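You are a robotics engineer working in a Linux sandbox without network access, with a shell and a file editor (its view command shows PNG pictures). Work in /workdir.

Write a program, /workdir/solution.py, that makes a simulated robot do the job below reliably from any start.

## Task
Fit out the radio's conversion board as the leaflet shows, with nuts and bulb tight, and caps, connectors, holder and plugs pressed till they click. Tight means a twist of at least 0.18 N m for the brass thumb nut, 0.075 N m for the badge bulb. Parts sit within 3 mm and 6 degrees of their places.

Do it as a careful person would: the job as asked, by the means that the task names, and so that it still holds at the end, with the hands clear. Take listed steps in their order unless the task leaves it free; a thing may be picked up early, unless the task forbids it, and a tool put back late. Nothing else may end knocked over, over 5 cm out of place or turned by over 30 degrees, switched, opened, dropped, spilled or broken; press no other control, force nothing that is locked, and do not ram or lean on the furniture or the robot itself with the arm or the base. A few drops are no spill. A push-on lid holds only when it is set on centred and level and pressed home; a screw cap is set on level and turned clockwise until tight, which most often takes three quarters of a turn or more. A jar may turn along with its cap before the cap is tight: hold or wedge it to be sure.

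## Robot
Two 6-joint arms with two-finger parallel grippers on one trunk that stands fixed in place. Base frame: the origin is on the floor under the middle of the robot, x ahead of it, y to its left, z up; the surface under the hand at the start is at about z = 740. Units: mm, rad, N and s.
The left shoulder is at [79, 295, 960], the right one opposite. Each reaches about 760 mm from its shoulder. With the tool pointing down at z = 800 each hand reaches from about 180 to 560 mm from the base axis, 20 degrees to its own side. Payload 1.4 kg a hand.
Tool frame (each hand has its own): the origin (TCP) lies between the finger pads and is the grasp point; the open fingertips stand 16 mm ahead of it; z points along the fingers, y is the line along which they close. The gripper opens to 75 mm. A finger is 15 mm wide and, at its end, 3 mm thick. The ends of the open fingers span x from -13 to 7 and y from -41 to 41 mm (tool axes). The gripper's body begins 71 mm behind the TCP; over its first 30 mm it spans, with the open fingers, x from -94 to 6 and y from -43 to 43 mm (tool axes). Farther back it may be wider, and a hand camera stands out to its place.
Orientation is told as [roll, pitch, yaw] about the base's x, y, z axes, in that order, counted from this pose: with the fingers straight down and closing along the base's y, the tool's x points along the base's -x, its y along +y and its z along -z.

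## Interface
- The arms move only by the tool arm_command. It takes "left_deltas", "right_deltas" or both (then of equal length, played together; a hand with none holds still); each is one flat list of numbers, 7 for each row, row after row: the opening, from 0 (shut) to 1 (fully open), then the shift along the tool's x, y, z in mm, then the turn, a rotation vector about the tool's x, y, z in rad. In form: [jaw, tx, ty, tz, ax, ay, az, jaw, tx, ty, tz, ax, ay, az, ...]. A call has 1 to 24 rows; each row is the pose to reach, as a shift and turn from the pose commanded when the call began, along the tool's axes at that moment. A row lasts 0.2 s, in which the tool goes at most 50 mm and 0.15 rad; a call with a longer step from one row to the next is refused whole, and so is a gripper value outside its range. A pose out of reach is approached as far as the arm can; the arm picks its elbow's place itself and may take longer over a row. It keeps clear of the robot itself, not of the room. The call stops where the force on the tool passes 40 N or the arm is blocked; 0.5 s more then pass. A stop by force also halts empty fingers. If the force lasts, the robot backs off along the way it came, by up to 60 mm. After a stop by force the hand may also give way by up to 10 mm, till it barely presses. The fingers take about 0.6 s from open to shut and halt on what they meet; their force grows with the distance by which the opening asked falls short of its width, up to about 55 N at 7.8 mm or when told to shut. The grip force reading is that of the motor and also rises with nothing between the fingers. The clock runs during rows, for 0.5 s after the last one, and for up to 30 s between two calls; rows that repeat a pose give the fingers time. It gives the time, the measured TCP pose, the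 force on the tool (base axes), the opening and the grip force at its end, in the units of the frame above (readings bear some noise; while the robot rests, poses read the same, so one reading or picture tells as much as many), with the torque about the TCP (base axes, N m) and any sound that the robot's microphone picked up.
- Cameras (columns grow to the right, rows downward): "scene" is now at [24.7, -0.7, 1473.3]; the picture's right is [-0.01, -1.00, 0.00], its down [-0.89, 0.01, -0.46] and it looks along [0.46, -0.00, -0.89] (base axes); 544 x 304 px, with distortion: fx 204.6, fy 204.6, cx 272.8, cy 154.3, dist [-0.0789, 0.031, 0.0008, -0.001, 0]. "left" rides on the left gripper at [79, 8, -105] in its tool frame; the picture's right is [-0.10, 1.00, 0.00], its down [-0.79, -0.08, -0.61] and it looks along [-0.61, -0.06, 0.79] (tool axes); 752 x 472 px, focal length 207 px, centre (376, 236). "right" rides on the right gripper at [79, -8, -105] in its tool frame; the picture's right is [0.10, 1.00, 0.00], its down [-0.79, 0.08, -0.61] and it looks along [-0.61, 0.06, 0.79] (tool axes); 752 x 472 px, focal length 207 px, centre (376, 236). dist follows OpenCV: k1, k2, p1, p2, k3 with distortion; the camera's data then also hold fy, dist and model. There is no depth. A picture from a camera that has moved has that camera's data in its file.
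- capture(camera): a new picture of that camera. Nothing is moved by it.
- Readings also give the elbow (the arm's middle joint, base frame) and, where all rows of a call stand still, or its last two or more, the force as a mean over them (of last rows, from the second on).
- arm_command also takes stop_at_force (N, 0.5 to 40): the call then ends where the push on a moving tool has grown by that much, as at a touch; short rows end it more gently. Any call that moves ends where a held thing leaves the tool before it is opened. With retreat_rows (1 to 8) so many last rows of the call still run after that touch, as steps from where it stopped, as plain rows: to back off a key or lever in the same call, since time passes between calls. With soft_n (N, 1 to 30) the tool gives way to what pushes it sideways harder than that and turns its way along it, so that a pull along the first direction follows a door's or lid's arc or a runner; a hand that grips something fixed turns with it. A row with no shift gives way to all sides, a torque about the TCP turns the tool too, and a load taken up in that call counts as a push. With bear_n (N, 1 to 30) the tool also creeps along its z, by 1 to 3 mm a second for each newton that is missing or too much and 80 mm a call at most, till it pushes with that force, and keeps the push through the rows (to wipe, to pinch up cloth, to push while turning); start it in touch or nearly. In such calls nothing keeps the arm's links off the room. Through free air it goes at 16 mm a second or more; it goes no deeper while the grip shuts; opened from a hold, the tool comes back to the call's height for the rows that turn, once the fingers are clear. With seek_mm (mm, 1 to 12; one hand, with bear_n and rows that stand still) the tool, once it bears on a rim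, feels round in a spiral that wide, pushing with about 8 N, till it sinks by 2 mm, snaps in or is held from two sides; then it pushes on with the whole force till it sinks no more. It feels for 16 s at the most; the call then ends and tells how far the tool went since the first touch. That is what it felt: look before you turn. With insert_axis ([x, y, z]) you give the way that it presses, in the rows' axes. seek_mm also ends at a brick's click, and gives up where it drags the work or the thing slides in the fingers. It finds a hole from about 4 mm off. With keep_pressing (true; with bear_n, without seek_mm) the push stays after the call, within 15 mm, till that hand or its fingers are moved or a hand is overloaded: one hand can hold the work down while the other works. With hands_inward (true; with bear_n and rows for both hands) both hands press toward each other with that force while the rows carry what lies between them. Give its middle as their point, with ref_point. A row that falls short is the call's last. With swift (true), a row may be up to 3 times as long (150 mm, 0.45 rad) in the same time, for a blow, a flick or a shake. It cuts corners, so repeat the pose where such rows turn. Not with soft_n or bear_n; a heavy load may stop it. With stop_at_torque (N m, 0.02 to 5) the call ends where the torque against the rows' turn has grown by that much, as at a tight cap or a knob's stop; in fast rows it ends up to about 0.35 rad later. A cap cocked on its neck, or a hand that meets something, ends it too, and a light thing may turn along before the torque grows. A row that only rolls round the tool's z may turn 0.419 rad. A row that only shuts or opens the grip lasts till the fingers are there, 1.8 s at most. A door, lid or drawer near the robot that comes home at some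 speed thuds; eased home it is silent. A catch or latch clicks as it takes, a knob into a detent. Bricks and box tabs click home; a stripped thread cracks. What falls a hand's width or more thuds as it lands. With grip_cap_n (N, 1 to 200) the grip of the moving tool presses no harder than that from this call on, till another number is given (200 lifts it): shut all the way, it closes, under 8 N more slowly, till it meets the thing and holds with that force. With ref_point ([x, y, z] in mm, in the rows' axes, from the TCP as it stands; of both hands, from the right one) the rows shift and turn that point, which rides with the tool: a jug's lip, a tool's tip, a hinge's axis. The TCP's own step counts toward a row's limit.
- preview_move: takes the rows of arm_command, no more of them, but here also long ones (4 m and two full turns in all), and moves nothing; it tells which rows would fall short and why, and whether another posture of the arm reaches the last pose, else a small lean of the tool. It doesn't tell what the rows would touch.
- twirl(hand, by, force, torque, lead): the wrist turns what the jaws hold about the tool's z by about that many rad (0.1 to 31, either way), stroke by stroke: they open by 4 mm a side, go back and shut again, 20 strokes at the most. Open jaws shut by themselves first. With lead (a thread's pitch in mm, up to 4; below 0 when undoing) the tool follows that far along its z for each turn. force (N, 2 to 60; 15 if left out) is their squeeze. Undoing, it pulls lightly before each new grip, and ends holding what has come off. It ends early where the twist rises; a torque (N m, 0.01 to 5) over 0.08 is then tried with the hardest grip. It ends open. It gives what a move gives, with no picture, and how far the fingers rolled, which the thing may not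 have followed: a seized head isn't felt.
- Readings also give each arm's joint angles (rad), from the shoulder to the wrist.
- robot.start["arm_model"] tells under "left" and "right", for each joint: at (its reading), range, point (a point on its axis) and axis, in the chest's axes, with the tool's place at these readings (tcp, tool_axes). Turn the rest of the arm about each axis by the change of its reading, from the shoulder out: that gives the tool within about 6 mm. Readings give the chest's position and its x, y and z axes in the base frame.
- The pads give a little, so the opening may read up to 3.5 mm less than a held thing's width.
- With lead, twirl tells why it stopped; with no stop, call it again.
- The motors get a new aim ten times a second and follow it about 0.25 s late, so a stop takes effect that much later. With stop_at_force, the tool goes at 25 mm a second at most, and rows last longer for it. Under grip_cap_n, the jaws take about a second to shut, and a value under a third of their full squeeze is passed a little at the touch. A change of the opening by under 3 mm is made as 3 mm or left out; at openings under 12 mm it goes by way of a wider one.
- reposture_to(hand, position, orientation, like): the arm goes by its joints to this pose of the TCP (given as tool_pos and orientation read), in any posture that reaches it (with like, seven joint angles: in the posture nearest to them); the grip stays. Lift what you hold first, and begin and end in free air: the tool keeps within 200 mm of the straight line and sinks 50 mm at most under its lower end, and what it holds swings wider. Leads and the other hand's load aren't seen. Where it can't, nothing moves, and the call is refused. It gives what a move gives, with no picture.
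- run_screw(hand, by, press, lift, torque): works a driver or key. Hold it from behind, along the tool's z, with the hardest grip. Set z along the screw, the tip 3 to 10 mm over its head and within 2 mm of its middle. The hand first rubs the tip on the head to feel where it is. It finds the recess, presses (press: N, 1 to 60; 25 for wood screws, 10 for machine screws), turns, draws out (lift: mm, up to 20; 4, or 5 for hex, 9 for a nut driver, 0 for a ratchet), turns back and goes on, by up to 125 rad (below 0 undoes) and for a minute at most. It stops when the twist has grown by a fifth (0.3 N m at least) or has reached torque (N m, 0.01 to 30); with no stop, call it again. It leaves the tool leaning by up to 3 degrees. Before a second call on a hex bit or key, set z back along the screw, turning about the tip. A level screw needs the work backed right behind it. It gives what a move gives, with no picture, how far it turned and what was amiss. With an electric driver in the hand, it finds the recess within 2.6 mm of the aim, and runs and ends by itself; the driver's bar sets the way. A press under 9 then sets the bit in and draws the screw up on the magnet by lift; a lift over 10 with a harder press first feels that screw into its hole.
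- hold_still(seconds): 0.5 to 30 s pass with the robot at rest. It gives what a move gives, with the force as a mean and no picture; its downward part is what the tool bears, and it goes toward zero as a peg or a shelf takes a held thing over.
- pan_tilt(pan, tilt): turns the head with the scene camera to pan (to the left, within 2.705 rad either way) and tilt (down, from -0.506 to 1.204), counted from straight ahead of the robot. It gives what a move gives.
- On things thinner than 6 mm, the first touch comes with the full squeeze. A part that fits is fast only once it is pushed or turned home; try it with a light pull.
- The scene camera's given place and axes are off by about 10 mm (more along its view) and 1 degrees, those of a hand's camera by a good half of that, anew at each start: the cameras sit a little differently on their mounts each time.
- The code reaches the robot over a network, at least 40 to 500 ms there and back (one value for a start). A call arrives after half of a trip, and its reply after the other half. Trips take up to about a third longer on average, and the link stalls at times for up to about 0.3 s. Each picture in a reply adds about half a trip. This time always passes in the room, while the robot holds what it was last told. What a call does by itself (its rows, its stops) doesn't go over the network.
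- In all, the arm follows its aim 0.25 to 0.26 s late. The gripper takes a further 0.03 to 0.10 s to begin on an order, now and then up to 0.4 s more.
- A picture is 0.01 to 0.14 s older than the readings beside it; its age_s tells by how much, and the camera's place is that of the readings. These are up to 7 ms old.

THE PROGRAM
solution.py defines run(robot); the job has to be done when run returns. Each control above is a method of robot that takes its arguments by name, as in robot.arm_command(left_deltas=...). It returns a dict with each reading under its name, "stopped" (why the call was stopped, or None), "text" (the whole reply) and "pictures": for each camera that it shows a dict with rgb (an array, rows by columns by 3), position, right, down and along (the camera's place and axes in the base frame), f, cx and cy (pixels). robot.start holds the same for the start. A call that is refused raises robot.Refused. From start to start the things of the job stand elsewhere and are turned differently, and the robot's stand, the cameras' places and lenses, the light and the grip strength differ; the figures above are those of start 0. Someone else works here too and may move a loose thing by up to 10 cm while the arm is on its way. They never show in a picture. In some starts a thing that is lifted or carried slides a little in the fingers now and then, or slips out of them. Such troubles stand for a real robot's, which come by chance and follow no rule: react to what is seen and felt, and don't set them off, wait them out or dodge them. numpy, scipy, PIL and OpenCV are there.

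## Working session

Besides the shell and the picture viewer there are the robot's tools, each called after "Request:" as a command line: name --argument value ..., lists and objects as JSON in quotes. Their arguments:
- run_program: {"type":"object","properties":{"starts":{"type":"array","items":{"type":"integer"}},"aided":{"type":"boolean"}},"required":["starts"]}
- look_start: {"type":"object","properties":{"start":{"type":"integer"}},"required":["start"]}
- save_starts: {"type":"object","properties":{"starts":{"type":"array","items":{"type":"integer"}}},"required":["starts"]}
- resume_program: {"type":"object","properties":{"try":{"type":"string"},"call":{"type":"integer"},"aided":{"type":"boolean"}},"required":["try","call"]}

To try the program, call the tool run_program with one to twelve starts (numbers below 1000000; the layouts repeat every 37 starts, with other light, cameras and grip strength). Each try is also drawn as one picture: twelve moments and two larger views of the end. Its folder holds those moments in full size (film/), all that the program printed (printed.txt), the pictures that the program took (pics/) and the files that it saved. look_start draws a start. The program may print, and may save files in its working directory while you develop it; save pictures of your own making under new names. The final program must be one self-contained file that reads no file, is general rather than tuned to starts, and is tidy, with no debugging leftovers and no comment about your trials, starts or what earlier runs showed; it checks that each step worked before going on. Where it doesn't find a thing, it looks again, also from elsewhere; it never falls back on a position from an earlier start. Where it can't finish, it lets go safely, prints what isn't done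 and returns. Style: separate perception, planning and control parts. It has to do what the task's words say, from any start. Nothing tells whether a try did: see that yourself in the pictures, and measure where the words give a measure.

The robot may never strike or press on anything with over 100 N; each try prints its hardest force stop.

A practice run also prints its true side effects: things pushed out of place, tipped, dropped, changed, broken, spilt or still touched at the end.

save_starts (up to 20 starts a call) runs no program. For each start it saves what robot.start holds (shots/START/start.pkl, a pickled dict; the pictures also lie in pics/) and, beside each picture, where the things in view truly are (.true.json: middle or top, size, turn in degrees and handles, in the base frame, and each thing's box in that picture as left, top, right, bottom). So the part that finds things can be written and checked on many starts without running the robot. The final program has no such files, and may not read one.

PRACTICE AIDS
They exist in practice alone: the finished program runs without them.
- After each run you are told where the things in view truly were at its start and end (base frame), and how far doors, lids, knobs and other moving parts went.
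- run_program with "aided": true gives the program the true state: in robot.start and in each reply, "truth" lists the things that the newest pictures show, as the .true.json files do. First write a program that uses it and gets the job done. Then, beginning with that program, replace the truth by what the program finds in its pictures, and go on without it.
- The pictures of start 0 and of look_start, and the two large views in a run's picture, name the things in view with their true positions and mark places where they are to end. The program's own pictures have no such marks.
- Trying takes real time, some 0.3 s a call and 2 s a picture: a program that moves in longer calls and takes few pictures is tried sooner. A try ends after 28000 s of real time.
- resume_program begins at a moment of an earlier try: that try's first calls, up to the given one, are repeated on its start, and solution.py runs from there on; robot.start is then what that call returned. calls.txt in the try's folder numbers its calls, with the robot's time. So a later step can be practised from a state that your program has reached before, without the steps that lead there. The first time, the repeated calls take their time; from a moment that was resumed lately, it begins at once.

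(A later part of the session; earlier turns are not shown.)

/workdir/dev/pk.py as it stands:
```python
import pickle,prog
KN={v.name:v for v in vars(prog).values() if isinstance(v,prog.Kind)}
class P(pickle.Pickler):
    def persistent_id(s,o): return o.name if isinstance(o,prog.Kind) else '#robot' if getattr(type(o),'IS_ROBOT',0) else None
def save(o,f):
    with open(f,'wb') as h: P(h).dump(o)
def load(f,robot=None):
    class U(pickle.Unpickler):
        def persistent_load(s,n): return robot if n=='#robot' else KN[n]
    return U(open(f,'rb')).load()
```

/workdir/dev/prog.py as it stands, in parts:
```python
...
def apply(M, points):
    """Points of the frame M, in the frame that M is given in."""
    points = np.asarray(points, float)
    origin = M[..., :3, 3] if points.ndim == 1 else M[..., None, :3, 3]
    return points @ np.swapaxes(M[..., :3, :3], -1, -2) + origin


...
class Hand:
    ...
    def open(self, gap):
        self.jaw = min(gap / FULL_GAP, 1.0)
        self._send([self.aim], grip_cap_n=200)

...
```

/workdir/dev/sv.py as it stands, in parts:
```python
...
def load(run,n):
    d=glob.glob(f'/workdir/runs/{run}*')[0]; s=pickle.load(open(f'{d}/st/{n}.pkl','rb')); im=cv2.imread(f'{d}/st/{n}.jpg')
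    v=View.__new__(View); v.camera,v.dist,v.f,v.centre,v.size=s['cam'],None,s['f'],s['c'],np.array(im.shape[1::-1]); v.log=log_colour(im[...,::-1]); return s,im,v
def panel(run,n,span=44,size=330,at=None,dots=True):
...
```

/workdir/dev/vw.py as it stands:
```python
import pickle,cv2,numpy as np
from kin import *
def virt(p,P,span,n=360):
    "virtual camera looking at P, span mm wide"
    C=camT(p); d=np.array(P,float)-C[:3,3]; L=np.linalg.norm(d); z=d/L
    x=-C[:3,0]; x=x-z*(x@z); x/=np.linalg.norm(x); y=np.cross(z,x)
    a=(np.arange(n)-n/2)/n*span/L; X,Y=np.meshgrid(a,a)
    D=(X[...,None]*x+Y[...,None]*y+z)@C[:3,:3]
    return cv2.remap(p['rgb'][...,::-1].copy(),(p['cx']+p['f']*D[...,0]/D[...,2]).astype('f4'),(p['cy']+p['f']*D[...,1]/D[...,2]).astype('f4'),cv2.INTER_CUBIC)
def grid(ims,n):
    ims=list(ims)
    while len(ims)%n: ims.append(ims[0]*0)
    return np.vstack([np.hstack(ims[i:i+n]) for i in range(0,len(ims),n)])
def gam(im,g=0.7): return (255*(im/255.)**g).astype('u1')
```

```bash
cd /workdir; for i in 0 1 2 3 4 5; do echo "== $i"; cat runs/030_start$i/sum.txt | cut -c1-400 | awk 'NF>4 || /missing|cpu|FAILED|gather/' ; done
```

```text
== 0
missing ['thumb nut']
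gather 30 H [33: the terminal block is not where it was] H [37: the terminal block is not where it was] H l
fit 1 spacer 79 ~
fit 2 spacer 110 ~ m m
fit 3 spacer 148 ~
fit 4 amplifier 174 ~
fit 5 cap 203 l ~
fit 6 cap 248 l
fit 8 cap 327 m [364: move stopped: stopped in row 4 (right hand): the arm was blocked (hand] l
fit 9 terminal block 398 [415: move stopped: stopped in row 14 (left hand): the held thing left the t] l l
fit 10 terminal block 492 l
fit 11 power supply 541
fit 12 clamp bar 561
fit 13 thumb nut 584
run_down 13 thumb nut 605 4.50
fit 14 thumb nut 667
tighten 14 thumb nut 689 6.25
tighten 13 thumb nut 781 6.06
tighten 14 thumb nut 814 6.25
fit 15 plug 829 [831: the plug is not where it was] s m m m ~ m
fit 16 lever connector 917 m
fit 17 lever connector 959 ~ poke1
fit 18 lamp holder 1005
fit 19 bulb 1031 m m m m
tighten 19 bulb 1083 2.62
cpu 100 calls 1128 left []
== 1
missing ['thumb nut']
gather 31
fit 0 spacer 31 ~
fit 3 spacer 101 ~ m m m ~ m m m
fit 5 cap 180 l
fit 7 cap 255 l l ~
fit 8 cap 326 H [339: the fingers do not get down round the cap] H l ~ [397: move stopped: stopped in row 4 (right hand): the arm was blocked; the ] l ~ [438: move stopped: stopped in row 4 (right hand): the arm was blocked; the ] [470: no cap is to be found] [505: no cap is to be found] [539: no cap is to be found] [573: no cap is to be found] [613: no cap is to be found]
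FAILED 8
fit 9 terminal block 615 H l l
fit 10 terminal block 687 H l l
fit 11 power supply 763 l m m m m m
fit 12 clamp bar 833 [835: the place of the clamp bar is out of reach] [839: the place of the clamp bar is out of reach] [843: the place of the clamp bar is out of reach] [847: the place of the clamp bar is out of reach] [851: the place of the clamp bar is out of reach] [855: the place of the clamp bar is out of reach] [859: the place of the clamp bar is out of reach] [863: the place of the clamp 
FAILED 12
fit 15 plug 865 l l s l
fit 16 lever connector 941 m m m m m m m m [1082: the lever connector does not go in] l m m m m m m m m [1231: the lever connector does not go in] l
fit 17 lever connector 1266 l m m m m m
fit 18 lamp holder 1381 l
fit 19 bulb 1426 l ~
tighten 19 bulb 1472 2.25
cpu 178 calls 1526 left [8, 12, 13, 14]
== 2
missing []
gather 29 H l
fit 2 spacer 93 ~
fit 4 amplifier 136 l ~
fit 5 cap 176 poke1
fit 6 cap 224 l
fit 7 cap 266 poke1
fit 8 cap 310 ~ m m m m
fit 9 terminal block 367 l l
fit 10 terminal block 429 l
fit 11 power supply 476 H l m m m m m m m m [569: the power supply does not go in] l
fit 12 clamp bar 599 [601: the place of the clamp bar is out of reach] [605: the place of the clamp bar is out of reach] [609: the place of the clamp bar is out of reach] [613: the place of the clamp bar is out of reach] [617: the place of the clamp bar is out of reach] [621: the place of the clamp bar is out of reach] [625: the place of the clamp bar is out of reach] [629: the place of the clamp 
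FAILED 12
fit 16 lever connector 656
fit 17 lever connector 682
fit 18 lamp holder 707 l
fit 19 bulb 751 l
tighten 19 bulb 792 2.50
cpu 85 calls 841 left [12, 13, 14]
== 3
missing []
gather 31 H l
fit 3 spacer 118 ~ m
fit 4 amplifier 146 m m m m m m m m [214: the amplifier does not go in] l m m m m m m m m [284: the amplifier does not go in] l m m m m m m m m [357: the amplifier does not go in] l m m m m m m m m [433: the amplifier does not go in] ~ l m m m m m m m
fit 5 cap 517 ~ m m m m m m m m [597: the cap does not go in] l ~ m m m m m m m m [669: the cap does not go in] l ~ m m m m m m m m [737: the cap does not go in] l ~ m m m m m m m m [813: the cap does not go in] l ~ [836: the board is not where it was] l ~ m m m m m m m m [902: the cap does not go in] ~ l ~ m m m m m m m m [993: the cap does not go in] l ~ m m m m m m m m [1081: the cap does not g
FAILED 5
fit 6 cap 1091 ~ l ~ m m m m m
fit 7 cap 1163 l m m m m m m m m [1244: the cap does not go in] l
fit 8 cap 1277 [1286: the fingers do not get down round the cap] l [1317: the fingers do not get down round the cap] [1329: the fingers do not get down round the cap] [1341: the fingers do not get down round the cap] l poke1
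fit 9 terminal block 1411 l [1440: the fingers do not get down round the terminal block] l ~ [1474: the terminal block cannot be set in as it is held] l l ~ [1517: the terminal block cannot be set in as it is held] l ~ [1540: the terminal block cannot be set in as it is held] l ~ [1564: the terminal block cannot be set in as it is held] l ~ [1587: the terminal block cannot be set in as it is held]
FAILED 9
fit 10 terminal block 1662
fit 11 power supply 1687 H l
fit 12 clamp bar 1730
fit 13 thumb nut 1752 m
run_down 13 thumb nut 1781 4.50
fit 14 thumb nut 1842
tighten 14 thumb nut 1865 6.23
tighten 13 thumb nut 1960 6.08
tighten 14 thumb nut 1992 6.23
fit 15 plug 2006 [2009: the plug is not where it was] s [2041: the plug is not where it was] [2075: no plug is to be found] [2109: no plug is to be found] s [2132: there is no room for the plug] [2136: there is no room for the plug] [2140: there is no room for the plug] [2144: there is no room for the plug]
FAILED 15
fit 16 lever connector 2146
fit 17 lever connector 2173
fit 18 lamp holder 2197 l
fit 19 bulb 2243 l
tighten 19 bulb 2287 2.62
cpu 192 calls 2331 left [5, 9, 15]
== 4
missing ['amplifier']
gather 29 H l
fit 1 spacer 73 ~
fit 4 amplifier 147 s l l m m
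fit 6 cap 251 l
fit 7 cap 296 l [326: the cap is not where it was] ~ ~ [370: the cap is not in its place] l ~
fit 8 cap 417 s l
fit 9 terminal block 463 l l
fit 10 terminal block 525 l
fit 11 power supply 580 H l s m m m m [642: the power supply cannot be set in as it is held] l
fit 12 clamp bar 678
fit 13 thumb nut 702 m
run_down 13 thumb nut 733 4.25
fit 14 thumb nut 828
tighten 14 thumb nut 852 6.40
tighten 13 thumb nut 949 6.06
tighten 14 thumb nut 995 6.48
fit 15 plug 1009 [1011: the plug is not where it was] m
fit 16 lever connector 1055 [1058: the lever connector is not where it was]
fit 17 lever connector 1086
fit 18 lamp holder 1114
fit 19 bulb 1146 l ~
tighten 19 bulb 1190 2.25
cpu 100 calls 1241 left []
== 5
missing []
gather 30
fit 0 spacer 30 ~
fit 4 amplifier 121 [132: move stopped: stopped in row 4 (right hand): the held thing left the t] s
fit 5 cap 159 ~ [180: the cap cannot be set in as it is held] l l [218: the cap is not where it was] ~ [252: move stopped: stopped in row 4 (right hand): the arm was blocked (hand] l
fit 6 cap 290 [300: the fingers do not get down round the cap] H l l
fit 9 terminal block 432 [441: the fingers do not get down round the terminal block] l
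fit 10 terminal block 487 l l
fit 11 power supply 547 H l s m m m m m m m m [625: the power supply does not go in] l [663: no power supply is to be found] [693: no power supply is to be found] [723: no power supply is to be found] s [734: the power supply is not where it was] s [744: the power supply is not where it was] s [760: the power supply is not where it was] s [772: the power supply is not where it was]
FAILED 11
fit 16 lever connector 774 poke0 poke1
fit 17 lever connector 834
fit 18 lamp holder 863 H l
tighten 19 bulb 928 2.50
cpu 181 calls 971 left [11, 12, 13, 14, 15]
```

View /workdir/runs/030_start0/film.png

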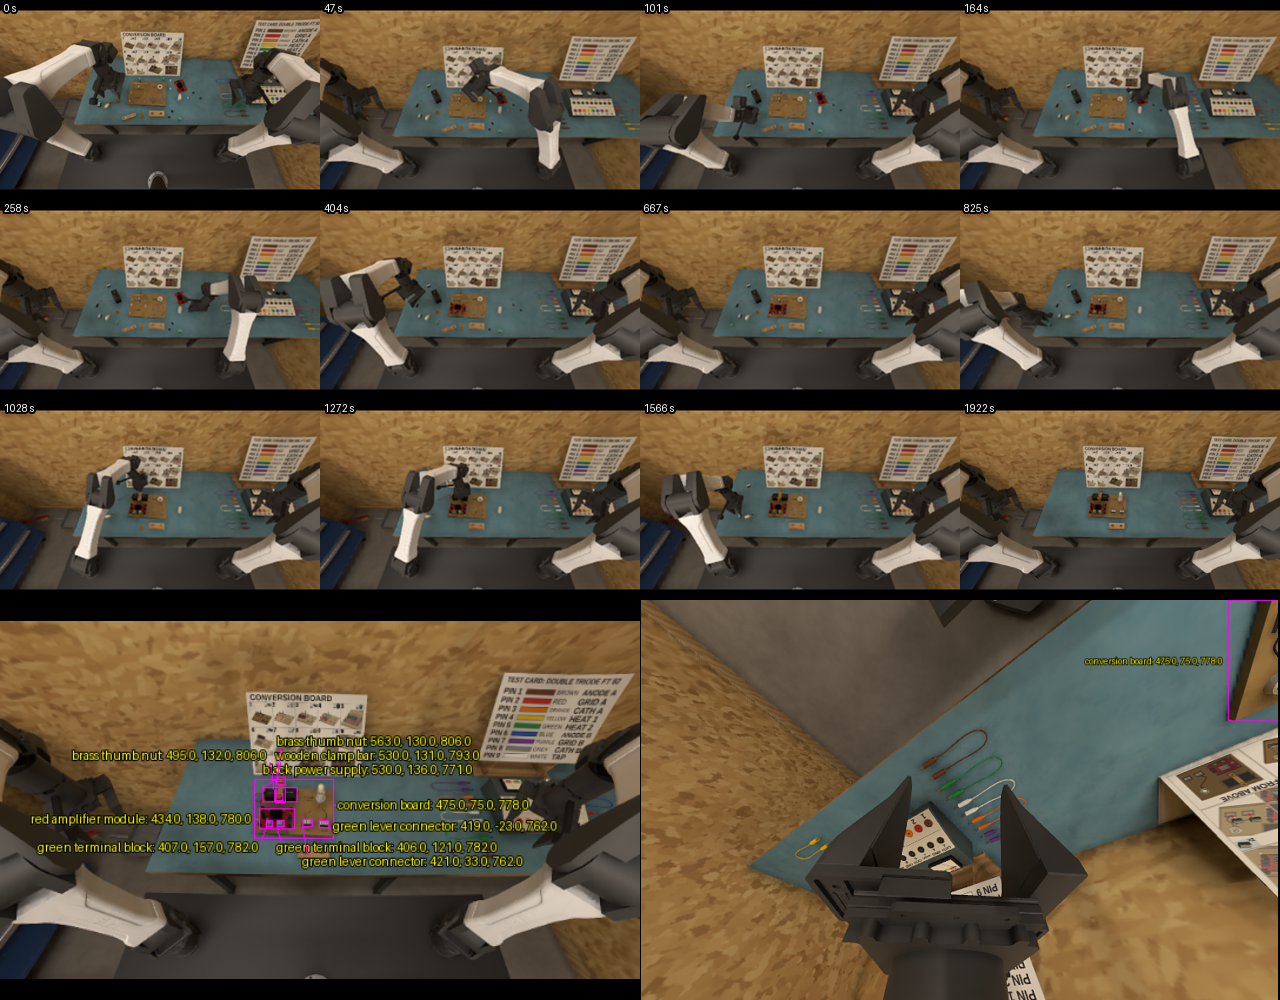

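```bash
cd /workdir && for i in 0 1 2 3 4 5; do stat -c '%y' runs/030_start$i/sum.txt; done; cat dev/sv.py; cat dev/lg.sh; grep -n "STEP" runs/030_start0/log.txt | sed -n 12,18p; ./dev/lg.sh 030_start0 500 545 150 | grep -v "fit board\|fit amp" | head -80
```

```text
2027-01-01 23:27:23.044460517 +0000
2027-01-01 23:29:33.236495127 +0000
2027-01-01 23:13:18.524220830 +0000
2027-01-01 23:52:42.724707347 +0000
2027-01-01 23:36:12.292538211 +0000
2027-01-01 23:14:20.494668630 +0000
"""sv.py RUN n n n ... [span] : crops round the TCP, plain and with the believed edges"""
import sys,pickle,glob
from prog import *
from vw import grid,gam
import pk
def load(run,n):
    d=glob.glob(f'/workdir/runs/{run}*')[0]; s=pickle.load(open(f'{d}/st/{n}.pkl','rb')); im=cv2.imread(f'{d}/st/{n}.jpg')
    v=View.__new__(View); v.camera,v.dist,v.f,v.centre,v.size=s['cam'],None,s['f'],s['c'],np.array(im.shape[1::-1]); v.log=log_colour(im[...,::-1]); return s,im,v
def panel(run,n,span=44,size=330,at=None,dots=True):
    s,im,v=load(run,n); bodies=[(pk.KN[k].solids,M) for k,M,h in s['things']]; g=gripper_bodies(s['tool'],s['gap'])
    c=v.project(apply(s['tool'],(0,0,12)) if at is None else at); z=size/(2*span)
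    A=np.array([[-z,0,size/2+z*(c[0]-.5)],[0,-z,size/2+z*(c[1]-.5)]]); a=gam(cv2.warpAffine(im,A,(size,size),flags=cv2.INTER_CUBIC),.7); b=a.copy(); al=bodies+g
    for i in range(len(al)):
        e=Edges.__new__(Edges); e.view=v; P,_=e._visible_points([al[i]]+al[:i]+al[i+1:])
        if len(P):
            for p in (v.project(P)-.5)@A[:,:2].T+A[:,2]: cv2.circle(b,tuple(np.round(p*16).astype(int).tolist()),18,(0,255,255) if i>=len(bodies) else (0,0,255) if s['things'][i][2] else (0,255,0),-1,cv2.LINE_AA,4)
    cv2.putText(a,str(n),(4,16),0,.55,(255,255,255),1); return np.vstack([a,b]) if dots else a
if __name__=='__main__':
    a=sys.argv[2:]; span=[float(x[1:]) for x in a if x[0]=='s'] or [44]; ns=[x for x in a if x.isdigit()]
    cv2.imwrite('/workdir/v/a.png',grid([panel(sys.argv[1],n,span[0],dots='p' not in a) for n in ns],4))
#!/bin/bash
# lg.sh RUN from to : compact log between two call numbers
awk -v a=$2 -v b=$3 '/^[0-9]+ /{n=$1} n>=a&&n<=b' /workdir/runs/$1*/log.txt | grep -v "^[0-9]* capture" | sed -E 's/array\(//; s/ +/ /g; s/<fit\b//; s/<set_in//; s/, +/ /g; s/ M \[[^]]*\]/ /;s/\[ /[/g' | cut -c1-${4:-150}
659:STEP fit 8 cap
799:STEP fit 9 terminal block
947:STEP fit 10 terminal block
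1032:STEP fit 11 power supply
1084:STEP fit 12 clamp bar
1141:STEP fit 13 thumb nut
1196:STEP run_down 13 thumb nut
500 802s l glide<pick<fetch 3 [314.4 472.4 764.2] F [-1.3 -1.5 4.2]  gap 30.9 0.3 stops so far: 1
 fit terminal block 140 0.91 0 [-0. 0.1 0.7 -0.1 0.1 0. ]
502 804s l close<pick<fetch 2 [314.8 472.5 764.2] F [-1.45 -2.96 2.89]  gap 16.1 55.1 stops so far: 1
503 806s l glide<rise<pick 3 [315.8 472.5 787.3] F [0.5 1.4 -2. ]  gap 16.1 55.2 stops so far: 1
 fit terminal block 118 0.90 0 [-0. 0.2 -0. -0.6 -0. -0.2]
505 811s l travel<lay<fetch 20 [319.6 432.5 775.3] F [-1.4 0.3 1.4]  gap 16.1 54.8 stops so far: 1
 fit terminal block 113 0.90 1 [0.2 1.6 -0.2 0.1 -0. -0.2]
507 812s l glide<lay<fetch 4 [318.9 436.2 762.2] F [0.1 0.2 1.9]  gap 16.1 54.5 stops so far: 1
508 814s l glide<lay<fetch 3 [317.6 435.8 756.6] F [-1. -0.2 3.4]  gap 16.1 55.4 stops so far: 1
509 815s l open<let_go<lay 1 [318.1 436. 756.2] F [-2.32 0.29 1.76]  gap 25.0 0.0 stops so far: 1
510 817s l glide<withdraw<let_go 4 [315.6 424.3 781.9] F [0. -0.6 -1.8]  gap 25.0 0.0 stops so far: 1
 fit terminal block 149 0.86 3 [1.3 1.1 -0.9 1.2 0.1 -1.3]
512 819s l travel<observe<inspect 7 [277.9 517.7 790. ] F [-1.6 -0.1 1.7]  gap 74.9 0.1 stops so far: 1
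514 822s l travel<observe<inspect 3 [278.9 512.9 787.1] F [-3.3 -1.6 2.1]  gap 74.9 0.0 stops so far: 1
 LEG terminal block [321. 451. 751.] left yaw 90 tilt -0 -> yaw -2 tilt -0 final lean -0.00 width 17 
516 825s l travel<pick<fetch 10 [320.3 444.3 798.8] F [-0.3 -0.9 1.8]  gap 30.7 0.0 stops so far: 1
 fit terminal block 131 0.82 1 [-1. 0.2 -0.4 0.4 0.2 0.7]
518 827s l glide<pick<fetch 2 [321.1 445.8 783.3] F [-0.5 -0.6 2.2]  gap 30.7 0.1 stops so far: 1
519 828s l glide<pick<fetch 3 [320. 444.3 768. ] F [-0.4 0.1 1.4]  gap 30.7 0.1 stops so far: 1
 fit terminal block 143 0.80 1 [0.2 0.5 -0.7 0.7 -0.5 0. ]
521 830s l close<pick<fetch 2 [320.1 443.3 767.8] F [-1.24 -0.33 1.69]  gap 16.1 55.2 stops so far: 1
522 831s l glide<rise<pick 3 [320.6 443.7 789.9] F [-0.5 -0.6 -1.4]  gap 16.1 54.8 stops so far: 1
 fit terminal block 101 0.78 3 [0.2 1.1 -1.1 1.8 0.1 0.3]
524 835s l travel<come_over 15 [403.5 120.2 856.7] F [-3.9 1.8 0. ]  gap 16.1 55.0 stops so far: 1
 fit terminal block 113 0.74 0 [-0.5 0.1 0.9 0.4 -0.3 0.1]
526 837s l glide<come_over 4 [403.3 124.2 820.1] F [-0.5 -0.2 1. ]  gap 16.1 54.4 stops so far: 1
 at [-0.5 -0. 20.2 -0.1 0.1 -0.1]
 fit terminal block 110 0.76 0 [-0.3 0. 0.6 0.1 -0. 0.1]
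 seen [-1.4 0.4 20. -0. 0.2 0.1] slid [-1.4 -0.4 -2. ] sd [0.2 0.4]
528 839s l glide 3 [401.6 122.4 810.6] F [3.2 -1.6 0.2]  gap 16.1 55.2 stops so far: 1
 at [-0.5 -0.7 10.7 -0.1 -0. 0. ]
 fit terminal block 115 0.76 0 [-0.5 0.1 0.9 0.1 0.1 0.2]
 seen [-1.4 -0.7 10.5 -0.2 0.1 0.2] slid [-1.4 -0.4 -2. ] sd [0.2 0.4]
530 841s l settle 4 [404.1 121.9 812.1] F [-0.7 0.9 1.3]  gap 16.1 54.8 stops so far: 1
 at [-0.1 1.6 12. 0.1 -0.1 0.2]
531 842s l settle 4 [402.6 122.7 809.4] F [0.1 -0.3 -0.5]  gap 16.1 55.1 stops so far: 1
 at [-1.1 0.2 9.3 -0. 0.1 -0. ]
532 844s l settle 4 [403. 121.6 810. ] F [-0.2 -0.2 1.8]  gap 16.1 54.4 stops so far: 1
 at [-0. 0.6 9.9 0. 0.1 -0.2]
533 845s l glide 3 [402.3 122.1 804.2] F [-0.6 -0.6 2.2]  gap 16.1 55.0 stops so far: 1
 at [-0.2 -0.3 4.1 -0.1 0.1 -0.2]
534 847s l press 4 [403.7 122.3 800. ] F [0.69 -0.9 2.44]  gap 16.1 54.9 stops so far: 1
 at [-0. 1. -0.1 0.2 0.1 -0.1]
535 848s l press 4 [404. 123. 799.4] F [-4.61 1.69 5.88]  gap 16.1 55.0 stops so far: 1
 at [-0.4 1.2 -0.7 0.3 0.2 -0.1]
536 850s l press 4 [403.5 122.5 798.6] F [2.74 -0.95 10.85]  gap 16.1 55.2 stops so far: 1
 at [-0.4 1. -1.4 0.4 0.1 -0.1]
537 851s l press 4 [403.7 123.4 797.2] F [0.89 -1.52 14.83]  gap 16.1 54.7 heard: snap stops so far: 1
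 at [-0.7 0.8 -2.9 0.3 0.2 -0.1]
538 852s l press 3 [402.5 122. 798.9] F [-4.4 0.8 2.6]  gap 16.1 54.4 stops so far: 1
 at [-0. 0. -1.2 0.3 -0.1 0. ]
539 854s l open<let_go 1 [402.2 122.4 797.5] F [-2.7 1.27 1.29]  gap 25.0 0.0 stops so far: 1
540 855s l glide<withdraw<let_go 4 [402.1 122.9 826.6] F [-0.5 -0.1 -1.9]  gap 25.0 0.1 stops so far: 1
 fit terminal block 125 0.60 1 [-0.6 0.3 1.6 0.4 -1.1 -0.2]
 RESTS [-0.22 0.02 0.57 0.6 0.21 -0.08]
CHECKPOINT 541
STEP fit 11 power supply
 LEG power supply [542. 314. 756.] left yaw 31 tilt 20 -> yaw -92 tilt 20 final lean 0.00 width 43 
542 858s l travel<pick<fetch 8 [520.4 300.9 795.7] F [-0.8 0.1 1.2]  gap 56.9 0.0 stops so far: 1
 fit power supply 307 0.67 14 [1.6 -1.1 -0.5 0.5 -0.6 0.1]
 fit power supply 301 0.65 4 [4.3 0.4 -1. 0.1 -0. -0.1]
544 860s l glide<pick<fetch 3 [521.5 297.4 780. ] F [3.1 -0.1 0.3]  gap 56.9 0.1 stops so far: 1
545 861s l glide<pick<fetch 3 [521.9 298.1 766.8] F [-1.5 -0.3 0. ]  gap 56.9 0.1 stops so far: 1
```

```bash
cd /workdir && ls runs/030_start0/film; cd dev && python sv.py 030_start0 517 523 527 529 541 483 490 492 s60 p
```

```text
00_0s.png
01_47s.png
02_101s.png
03_164s.png
04_258s.png
05_404s.png
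06_667s.png
07_825s.png
08_1028s.png
09_1272s.png
10_1566s.png
11_1922s.pngTraceback (most recent call last):
  File "/workdir/dev/sv.py", line 20, in <module>
    cv2.imwrite('/workdir/v/a.png',grid([panel(sys.argv[1],n,span[0],dots='p' not in a) for n in ns],4))
                                         ~~~~~^^^^^^^^^^^^^^^^^^^^^^^^^^^^^^^^^^^^^^^^^
  File "/workdir/dev/sv.py", line 10, in panel
    s,im,v=load(run,n); bodies=[(pk.KN[k].solids,M) for k,M,h in s['things']]; g=gripper_bodies(s['tool'],s['gap'])
           ~~~~^^^^^^^
  File "/workdir/dev/sv.py", line 7, in load
    d=glob.glob(f'/workdir/runs/{run}*')[0]; s=pickle.load(open(f'{d}/st/{n}.pkl','rb')); im=cv2.imread(f'{d}/st/{n}.jpg')
                                                           ~~~~^^^^^^^^^^^^^^^^^^^^^^^^
FileNotFoundError: [Errno 2] No such file or directory: '/workdir/runs/030_start0/st/483.pkl'
```

View /workdir/v/a.png

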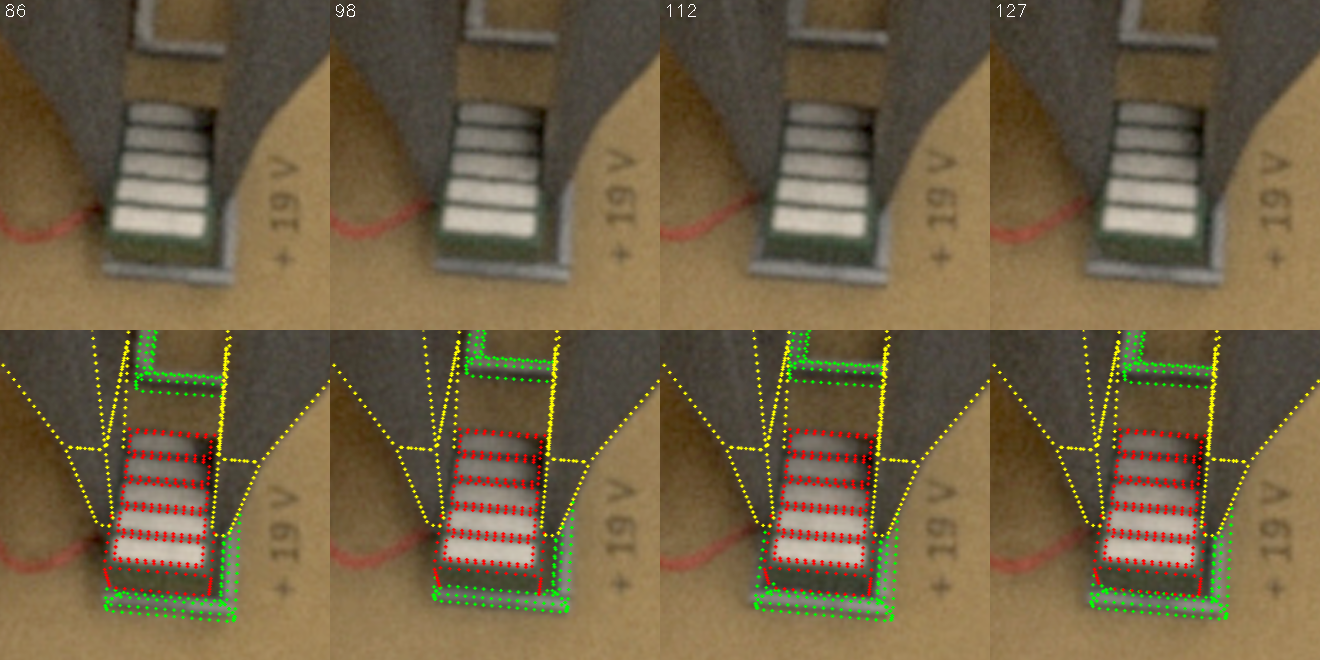

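```bash
cd /workdir/dev && cat > z1.py <<'E'
from sv import *
import os
out=[]
for run in sys.argv[1:]:
    d=f'/workdir/runs/{run}'; c=[]
    for f in os.listdir(d+'/st'):
        if f.endswith('pkl'):
            s=pickle.load(open(f'{d}/st/{f}','rb')); T=[M for k,M,h in s['things'] if k=='terminal block' and not h and M[2,3]>765]
            if len(T)==2:
                m=(apply(T[0],(0,0,12))+apply(T[1],(0,0,12)))/2; e=s['cam'][:3,3]-m; p=apply(inv(s['cam']),m)
                if p[2]>0 and abs(p[0]/p[2])<1.5 and -1<p[1]/p[2]<0.4: c.append((-(e@T[0][:3,1])/(e@e),int(f[:-4]),m))
    c.sort(key=lambda x:x[0])
    out+=[panel(run,n,45,at=m,dots=False) for _,n,m in (c[-1],c[0])]
cv2.imwrite('/workdir/v/a.png',grid(out,4))
E
python z1.py 030_start0 030_start1 030_start2 030_start4 030_start5
```

```text
(no output)
```

View /workdir/v/a.png

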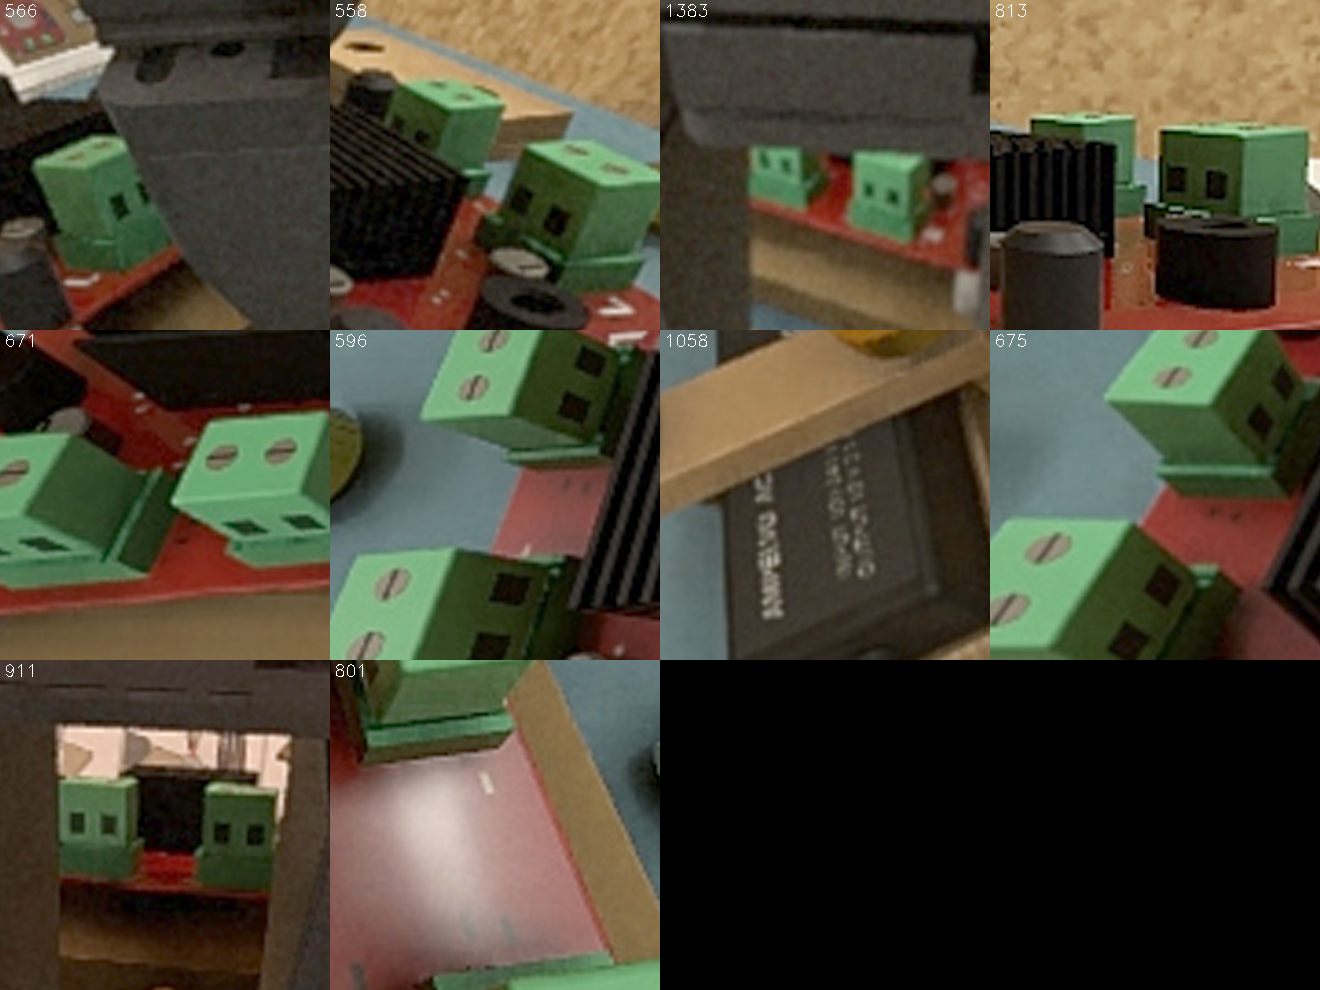

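```bash
cd /workdir && ./dev/lg.sh 030_start3 146 190 135 | sed 's/stops so far.*//' | head -130
```

```text
 fit board 704 0.66 3 [-0. 0.8 1.2 0.1 -0.1 0.1]
 fit spacer 34 0.58 5 [4.2 0.7 1.2 0.3 -0.1 -0. ]
 RESTS [0.53 -1.7 2.08 0.06 -0.07 0. ]
CHECKPOINT 146
STEP fit 4 amplifier
 LEG amplifier [589. -276. 752.] right yaw -9 tilt 40 -> yaw 91 tilt 40 final lean -0.00 width 26 
147 212s r travel<pick<fetch 11 [581.8 -256.2 794.6] F [-1.2 0. 3.1]  gap 40.0 0.1
 fit amplifier 767 0.71 10 [0.2 -0.1 -0.5 -0.5 -0.5 0.3]
149 214s r glide<pick<fetch 3 [581.3 -256.4 779.5] F [0.8 -0.3 1.4]  gap 40.0 0.1
150 215s r glide<pick<fetch 3 [581.9 -256. 762.1] F [-6.4 -1.5 4.5]  gap 40.0 0.2
 fit amplifier 681 0.66 3 [0.5 -0.7 -0.1 -0.3 -0.2 0. ]
152 217s r close<pick<fetch 2 [583.2 -256.1 762.4] F [-5.12 -1.01 1.85]  gap 25.4 50.7
153 218s r glide<rise<pick 3 [583.1 -255.4 783. ] F [-2.5 -1.3 -1.3]  gap 25.4 50.6
 fit amplifier 691 0.65 3 [0.8 -0.4 0.3 0.1 -0.3 0.2]
 fit amplifier 691 0.65 2 [0.9 -0.4 0.3 0.1 -0.3 0.2]
155 222s r travel<come_over 18 [561.6 -9.7 845.3] F [2.8 0.4 -0.2]  gap 25.4 50.3
 fit board 722 0.61 16 [1.8 -1.3 1.2 0.3 0.4 -0.1]
 fit amplifier 672 0.54 2 [-0.1 0.9 -0.1 0.2 -0.2 0.1]
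 fit amplifier 671 0.54 1 [-0.1 1. -0.1 0.3 -0.2 0.1]
157 224s r glide<come_over 4 [560.7 -11.4 814.9] F [-1.7 -0.7 0.6]  gap 25.4 51.2
 at [-0.8 -0.7 25.4 0.1 0.6 -0.2]
 fit board 801 0.58 3 [-0.4 0.3 -0.2 0.1 0.3 0.1]
 fit amplifier 675 0.53 4 [0.1 0.6 -0.1 0.2 -0.3 -0.2]
 fit amplifier 675 0.54 2 [0.1 0.8 0. 0.4 -0.2 -0.2]
 seen [0.6 -2.4 25.9 -0.3 0.3 -0.4] slid [-0. 0.3 -0.1] sd [0.2 0.7]
159 226s r glide 3 [557.6 -10. 801.7] F [-5.4 -3.1 -1.3]  gap 25.4 50.6
 at [0.2 1.9 12.6 0.4 0.1 -0.2]
 fit board 706 0.54 3 [-0.6 0.7 0.6 0.1 0.2 0.1]
 fit amplifier 676 0.53 2 [-0. 0.6 -0.1 0.2 -0. 0.1]
 fit amplifier 671 0.55 1 [-0. 0.7 0.1 0.7 0.1 0.2]
 seen [1.1 0.1 12.6 0.1 -0.1 -0.3] slid [-0.1 0.3 -0.2] sd [0.2 0.7]
161 228s r settle 4 [559.6 -9.9 807.2] F [-3.5 -1.3 0.3]  gap 25.4 50.9
 at [0. -0.5 17.9 -0.1 -0. 0. ]
162 230s r settle 4 [557.1 -8.1 801.9] F [8.4 2.3 -0.9]  gap 25.4 51.4
 at [-0.3 1. 12.6 0.2 -0. -0. ]
163 231s r settle 4 [558.4 -8.1 804.8] F [1.8 1.1 -1. ]  gap 25.4 51.0
 at [0. -0.2 15.5 -0.1 -0.1 0.2]
164 232s r glide 4 [558.9 -7.2 799.7] F [4.4 0.7 7.7]  gap 25.4 50.7
 at [0.6 -0.9 10.5 -0.2 -0.2 0.2]
 MISSED [0.23 0.06] next [0. 0.]
165 234s r glide 4 [559.1 -7.7 806.5] F [4. 0.6 -1. ]  gap 25.4 50.9
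 at [0.6 -0.8 17.3 -0.2 -0.2 0.1]
166 235s r glide 2 [559.8 -7.7 805.6] F [-8.2 -3.5 0. ]  gap 25.4 50.6
 at [0.9 -1.3 16.4 -0.2 -0.2 0.2]
 fit board 723 0.54 2 [-0. -0.1 -0. 0.1 0.2 -0. ]
 fit amplifier 678 0.54 2 [0. 0.4 0. 0.2 -0.1 -0.1]
 fit amplifier 673 0.54 0 [0. 0.5 0.1 0.4 0. -0. ]
 seen [2.7 -2.6 17.1 -0.5 -0.4 0.1] slid [-0.1 0.3 -0.2] sd [0.2 0.7]
168 237s r settle 4 [558.2 -9.5 802.3] F [-4.7 -1.8 -0.9]  gap 25.4 51.1
 at [0.7 1. 13.3 -0.1 -0.2 0.2]
169 238s r settle 4 [558.4 -8.1 805.1] F [-5.8 -2.8 -0.1]  gap 25.4 51.1
 at [0.7 0.1 16.1 -0.1 -0.1 0.1]
170 240s r glide 4 [559.1 -6.9 799.4] F [6. 0.6 9.7]  gap 25.4 50.7
 at [1.4 -0.9 10.4 -0.2 -0.4 -0.2]
 MISSED [-0.11 0.69] next [0. -1.5]
171 241s r glide 4 [558.2 -11.5 805.2] F [9.9 3.2 -0.8]  gap 25.4 50.7
 at [-1.4 1.4 16.2 0.4 -0.1 -0.1]
172 242s r glide 2 [557.5 -10.1 803. ] F [-5.8 -1.6 -0.2]  gap 25.4 51.7
 at [-1.6 1.2 14. 0.4 -0. -0.1]
 fit board 708 0.56 2 [0.6 -0.7 0.6 0.1 0.1 -0. ]
 fit amplifier 671 0.52 2 [-0. 0.6 -0. 0. -0.1 -0. ]
 fit amplifier 672 0.51 0 [-0.1 0.6 0.1 0.2 0. 0.1]
 seen [0.9 0.2 14. 0.2 -0.2 -0.2] slid [-0.2 0.4 -0.2] sd [0.2 0.7]
174 244s r settle 4 [559.2 -11.6 804.5] F [-4.6 -2.2 0.2]  gap 25.4 51.2
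 at [-1. 0.7 15.1 0.2 -0.1 -0.1]
175 245s r glide 4 [559.8 -8.5 799.5] F [0.5 0.8 5.2]  gap 25.4 50.7
 at [-0.1 -1.3 10.2 -0.1 -0.4 -0. ]
 MISSED [-0.67 -1.05] next [0. 2.]
176 247s r glide 4 [560. -5.3 808.3] F [4.1 1.4 -0.6]  gap 25.4 51.4
 at [3.1 -1.6 19. -0.2 -0.3 0.2]
177 248s r glide 2 [559. -5.6 805.5] F [-5.6 -2.2 -0.2]  gap 25.4 51.4
 at [2.7 -0.4 16.2 0.1 -0.2 0.3]
 fit board 726 0.54 2 [-0.4 0.3 -0.1 0.1 0.2 -0. ]
 fit amplifier 672 0.53 1 [-0. 0.6 -0.1 -0. -0. 0. ]
 fit amplifier 672 0.53 0 [-0. 0.6 -0. 0. 0. 0. ]
 seen [4.3 -2.2 16.7 -0.2 -0.2 0.2] slid [-0.2 0.4 -0.2] sd [0.2 0.6]
179 250s r settle 4 [558.9 -7.1 802.2] F [7.9 2.8 -1.2]  gap 25.4 51.0
 at [2.8 0.4 13.1 0.1 0.1 0.4]
180 251s r settle 4 [558.4 -8.1 803.6] F [3. 0.7 -1.2]  gap 25.4 51.0
 at [2.2 1.1 14.5 -0. -0.1 0. ]
181 253s r settle 4 [559.5 -6.7 807.1] F [1.1 -0.2 0.8]  gap 25.4 50.7
 at [2.2 -0.9 18. -0.4 -0. -0. ]
182 254s r settle 4 [558.9 -7.4 805. ] F [-0.3 -0.1 0.6]  gap 25.4 51.1
 at [1.8 0. 15.9 -0.2 0. 0. ]
183 255s r glide 4 [558.5 -6. 799.1] F [-1.1 -2.2 7.8]  gap 25.4 50.8
 at [2.8 0.2 10. -0.1 -0.3 0.1]
 MISSED [-0.08 1.84] next [1. -2.]
184 257s r glide 4 [559.8 -11.9 804.5] F [8.2 3.9 -0.2]  gap 25.4 51.0
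 at [-1.7 0.1 15.5 0.4 0. -0.1]
185 258s r glide 2 [559.6 -10.4 802.8] F [3.8 1. 0.4]  gap 25.4 51.7
 at [-1.4 -0.5 13.8 0.3 -0.1 -0.1]
 fit board 703 0.52 1 [-0.1 -0.4 0.2 0. 0.1 -0. ]
 fit amplifier 673 0.52 0 [-0. 0.5 -0.1 -0. -0. -0. ]
 fit amplifier 673 0.52 0 [-0. 0.6 -0.1 -0. -0. -0.1]
 seen [0.5 -1.9 13.9 0. -0.2 -0.1] slid [-0.2 0.4 -0.2] sd [0.2 0.6]
187 260s r settle 4 [559.8 -11.4 802.4] F [-8. -3.3 -0.4]  gap 25.4 51.4
 at [-1. -0.1 13.3 0.3 0.1 0. ]
188 261s r settle 4 [560.4 -12. 802.5] F [8.2 4. -2.1]  gap 25.4 51.3
 at [-1.6 -0.7 13.4 0.1 0. -0.1]
189 263s r settle 4 [558.9 -11.9 802.7] F [5. 2. -1.5]  gap 25.4 51.1
 at [-2. 0.6 13.7 0.2 -0. -0. ]
190 264s r settle 4 [559.8 -11.4 805.7] F [-0.7 -0.9 -0.8]  gap 25.4 50.8
 at [-1.7 -0.5 16.7 0.1 -0. -0. ]
```

```bash
cd /workdir/dev && cat > sw.py <<'E'
"""sw.py RUN n n [sSPAN] : two big panels per view"""
from sv import *
a=sys.argv[2:]; span=([float(x[1:]) for x in a if x[0]=='s'] or [150])[0]; ns=[x for x in a if x.isdigit()]
ps=[panel(sys.argv[1],n,span,640) for n in ns]
cv2.imwrite('/workdir/v/a.png',np.vstack([np.hstack([p[:640],p[640:]]) for p in ps]))
E
python sw.py 030_start3 160 s130
```

```text
(no output)
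```

View /workdir/v/a.png

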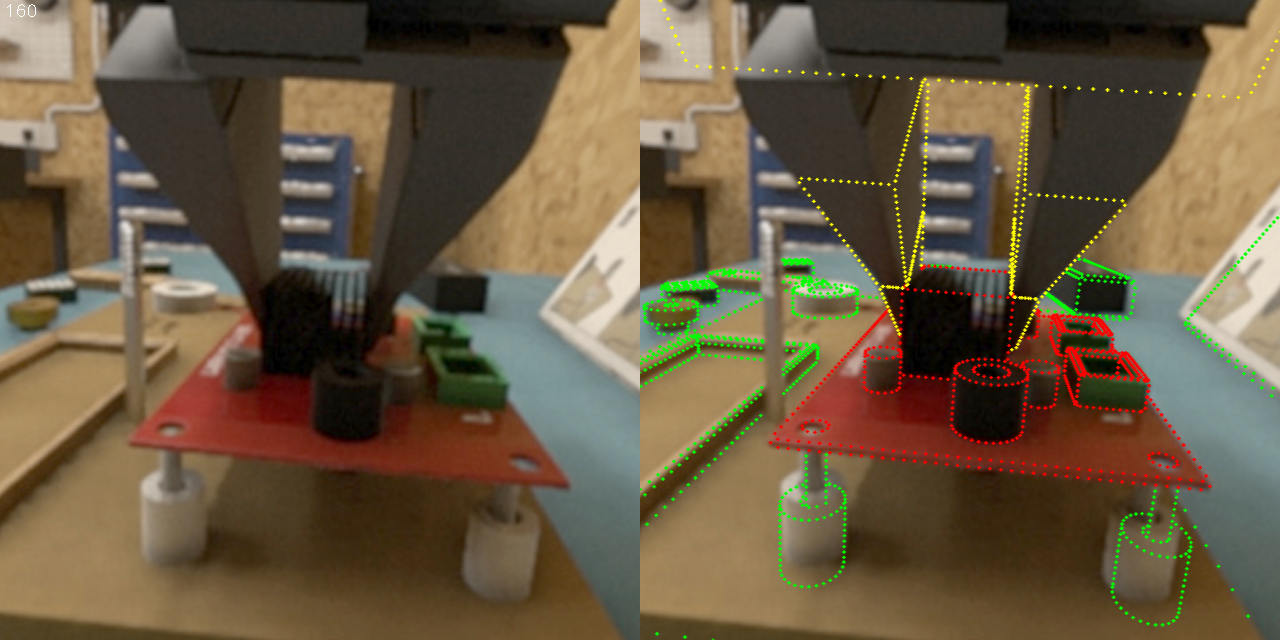

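```bash
cd /workdir && cat src/c_belief.py
```

```text
# ======================================================================================
# Perception: what is believed
# ======================================================================================

class Belief:
    """The joint uncertainty of arms and things. Each member keeps its own best guess."""

    def __init__(self):
        self.cov, self.members = np.zeros((0, 0)), []

    def admit(self, member, spread):
        n = len(self.cov)
        self.cov = np.pad(self.cov, (0, len(spread)))
        self.cov[n:, n:] = np.diag(np.square(spread))
        self.members.append(member)
        return slice(n, len(self.cov))

    def spread(self, A):
        return A @ self.cov @ A.T

    def update(self, A, H, g, noise):
        """Takes in normal equations H z = g on z = A x + noise, x being the errors."""
        gain = self.cov @ A.T @ inv(np.eye(len(A)) + H @ (self.spread(A) + noise))
        correction = gain @ g
        self.cov = self.cov - gain @ H @ A @ self.cov
        self.cov = (self.cov + self.cov.T) / 2
        for member in self.members:
            member.nudge(correction[member.slot])

    def replace(self, slot, A, noise):
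        """The errors in a slot become A x + noise."""
        rows = A @ self.cov
        own = rows @ A.T + noise
        self.cov[slot], self.cov[:, slot] = rows, rows.T
        self.cov[slot, slot] = own

    def selector(self, slot):
        return np.eye(len(self.cov))[slot]


class Arm:
    """Where a tool and its camera truly are, given what the motors read."""
    OFFSET, BASE, MOUNT, PLAY, LOCAL, JITTER = (slice(0, 6), slice(6, 12), slice(12, 18),
                                                slice(18, 20), slice(20, 26), slice(26, 29))
    BACKLASH = 0.12 * DEG       # of the first joint, to either side
    PASSING = np.r_[np.array([0.1, 0.08, 0.1, 0.15, 0.15, 0.15]) * DEG, 0.45, 0.45, 0.3]
    SPREAD = np.r_[np.array([1.1, 0.8, 0.8, 2.5, 2.0, 3.0]) * DEG, 5, 5, 3, 0.3 * DEG, 0.4 * DEG,
                   0.3 * DEG, [4] * 3, [0.4 * DEG] * 3, [0.08 * DEG] * 2, PASSING]

    def __init__(self, belief, name, start):
        self.belief, self.name, self.side = belief, name, 1 if name == "left" else -1
        self.slot = belief.admit(self, self.SPREAD)
        self.errors = np.zeros(len(self.SPREAD))
        self.errors[[1, 9, 10, 18, 19]] = np.array([0.7, 0.22 * self.side, -0.6, 0.06, 0.06]) * DEG  # sag
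        self.told_mount = inv(self.told_pose(start)) @ camera_pose(start["pictures"][name])
        self.q = solve_joints(self.side, self.told_pose(start))[0]
        self.gap, self.slack = start[name + "_finger_gap"], 0.0

    def told_pose(self, reply):
        R = Rotation.from_euler("xyz", reply[self.name + "_orientation"]).as_matrix()
        return pose(R @ FINGERS_DOWN, reply[self.name + "_tool_pos"])

    def moved_to(self, told):
        """Takes the reading after a move; the errors that belong to one posture fade."""
        q = solve_joints(self.side, told)[0]
        keep = np.r_[[0.97 * np.exp(-norm((q - self.q) * (2, 2, 2, 1, 1, 1)) / 0.8)] * 6, 0, 0, 0]
        passing = slice(self.slot.start + self.LOCAL.start, self.slot.stop)
        self.belief.replace(passing, keep[:, None] * self.belief.selector(passing),
                            np.diag((1 - keep ** 2) * self.PASSING ** 2))
        self.errors[self.LOCAL.start:] *= keep
        self.slack = np.clip(self.slack - (q[0] - self.q[0]), -self.BACKLASH, self.BACKLASH)
        self.q = q

    def nudge(self, by):
        self.errors += by

    @property
    def base(self):
        return twist(self.errors[self.BASE], shoulder(self.side))

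    def _hang(self, q):
        """The side to which the gripper's weight takes up the play of the wrist's joints."""
        tool, points, axes = chain(self.side, q + self.errors[self.OFFSET])
        return np.tanh((np.cross(apply(tool, (-39, 0, -96)) - points[3:5], -UP) * axes[3:5]).sum(1) / 6)

    def _true_joints(self, q):
        slack = np.clip(self.slack - (q[0] - self.q[0]), -self.BACKLASH, self.BACKLASH)
        play = np.r_[slack, 0, 0, self._hang(q) * self.errors[self.PLAY], 0]
        return q + self.errors[self.OFFSET] + self.errors[self.LOCAL] + play

    def pose_at(self, q):
        return shifted(self.base @ chain(self.side, self._true_joints(q))[0], self.errors[self.JITTER])

    @property
    def pose(self):
        return self.pose_at(self.q)

    @property
    def mount(self):
        return self.told_mount @ twist(self.errors[self.MOUNT])

    def reach(self, M):
        """Readings that put the tool at the poses M, and the room left to the joints' ends."""
        q, bend = solve_joints(self.side, inv(self.base) @ M)
        q = q - self.errors[self.OFFSET]
        room = np.minimum(q - JOINT_LOW, JOINT_HIGH - q).min(-1)
        return q, np.minimum(room, (bend - self.errors[2] - 0.25) / 3)

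    def within_reach(self, M):
        """M, or the pose next to it on the same level that the arm can take."""
        inward = unit((shoulder(self.side) - M[:3, 3]) * (1, 1, 0))
        poses = shifted(M, np.outer((0, 10, 20, 35, 50, 70, -15, -30, -60), inward))
        return poses[np.minimum(self.reach(poses)[1], 0.01).argmax()]

    def joints_for(self, M):
        q = self.reach(M)[0]
        return q - (self._true_joints(q) - q - self.errors[self.OFFSET])

    def jacobian(self, camera=False):
        """The world twist of the tool, or of its camera, for each error of the belief."""
        _, points, axes = chain(self.side, self._true_joints(self.q))
        joints = adjoint(self.base) @ np.c_[np.cross(points, axes), axes].T
        mount = adjoint(self.pose @ self.mount) * camera
        own = np.c_[joints, adjoint(pose(p=shoulder(self.side))), mount,
                    joints[:, 3:5] * self._hang(self.q), joints, np.eye(6, 3)]
        return own @ self.belief.selector(self.slot)


class Thing:
    """A thing that lies in the room (no parent), rides on another thing or is held by an arm."""

    def __init__(self, belief, kind):
        self.belief, self.kind = belief, kind
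        self.slot = belief.admit(self, np.ones(6))
        self.parent, self.local, self.known = None, np.eye(4), False
        self.grain = np.inf     # the size of a pixel in the picture in which it was recognised

    def nudge(self, by):
        self.local = self.local @ twist(by)

    @property
    def pose(self):
        return self.parent.pose @ self.local if self.parent else self.local

    @property
    def middle(self):
        return apply(self.pose, self.kind.middle)

    @property
    def body(self):
        return self.kind.solids, self.pose

    @property
    def loose(self):
        return self.known and self.parent is None and self.kind in LOOSE_KINDS

    @property
    def held(self):
        return isinstance(self.parent, Arm)

    def rides_on(self, other):
        return self.parent is other or isinstance(self.parent, Thing) and self.parent.rides_on(other)

    def jacobian(self):
        own = adjoint(self.pose) @ self.belief.selector(self.slot)
        return own + self.parent.jacobian() if self.parent else own

    def doubt(self, against, point):
        """The covariance of a point that rides on the thing, as seen from another thing."""
        return self.belief.spread((adjoint(pose(p=-point)) @ (self.jacobian() - against.jacobian()))[:3])

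    def _own_noise(self, spread, axes):
        A = adjoint(pose(self.pose[:3, :3].T @ axes, self.kind.middle))
        return A @ np.diag(np.square(spread)) @ A.T

    def put(self, M, spread, parent=None):
        """Starts afresh at M; spread is about the middle, in the room's axes."""
        self.parent, self.known = parent, True
        self.local = inv(parent.pose) @ M if parent else M
        self.belief.replace(self.slot, 0 * self.belief.selector(self.slot),
                            self._own_noise(spread, np.eye(3)))

    def forget(self):
        self.hand_to(None)
        self.known = False

    def loosen(self, spread, axes=np.eye(3)):
        self.belief.cov[self.slot, self.slot] += self._own_noise(spread, axes)

    def hand_to(self, parent):
        """Changes the parent and keeps all that is known about the pose."""
        M, A = self.pose, self.jacobian() - (parent.jacobian() if parent else 0)
        self.belief.replace(self.slot, adjoint(inv(M)) @ A, 0)
        self.parent, self.local = parent, inv(parent.pose) @ M if parent else M

    def constrain(self, M, spread, axes=np.eye(3), against=None):
        """Takes it as measured that the thing is at M, which rides on `against`."""
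        frame = pose(axes, self.middle)
        A = adjoint(inv(frame)) @ (self.jacobian() - (against.jacobian() if against else 0))
        H = np.diag(1 / np.square(spread))
        self.belief.update(A, H, H @ untwist(inv(frame) @ M @ inv(self.pose) @ frame), 0)


def camera_pose(picture):
    u, _, v = np.linalg.svd(np.array([picture["right"], picture["down"], picture["along"]]).T)
    return pose(u @ v, picture["position"])
```

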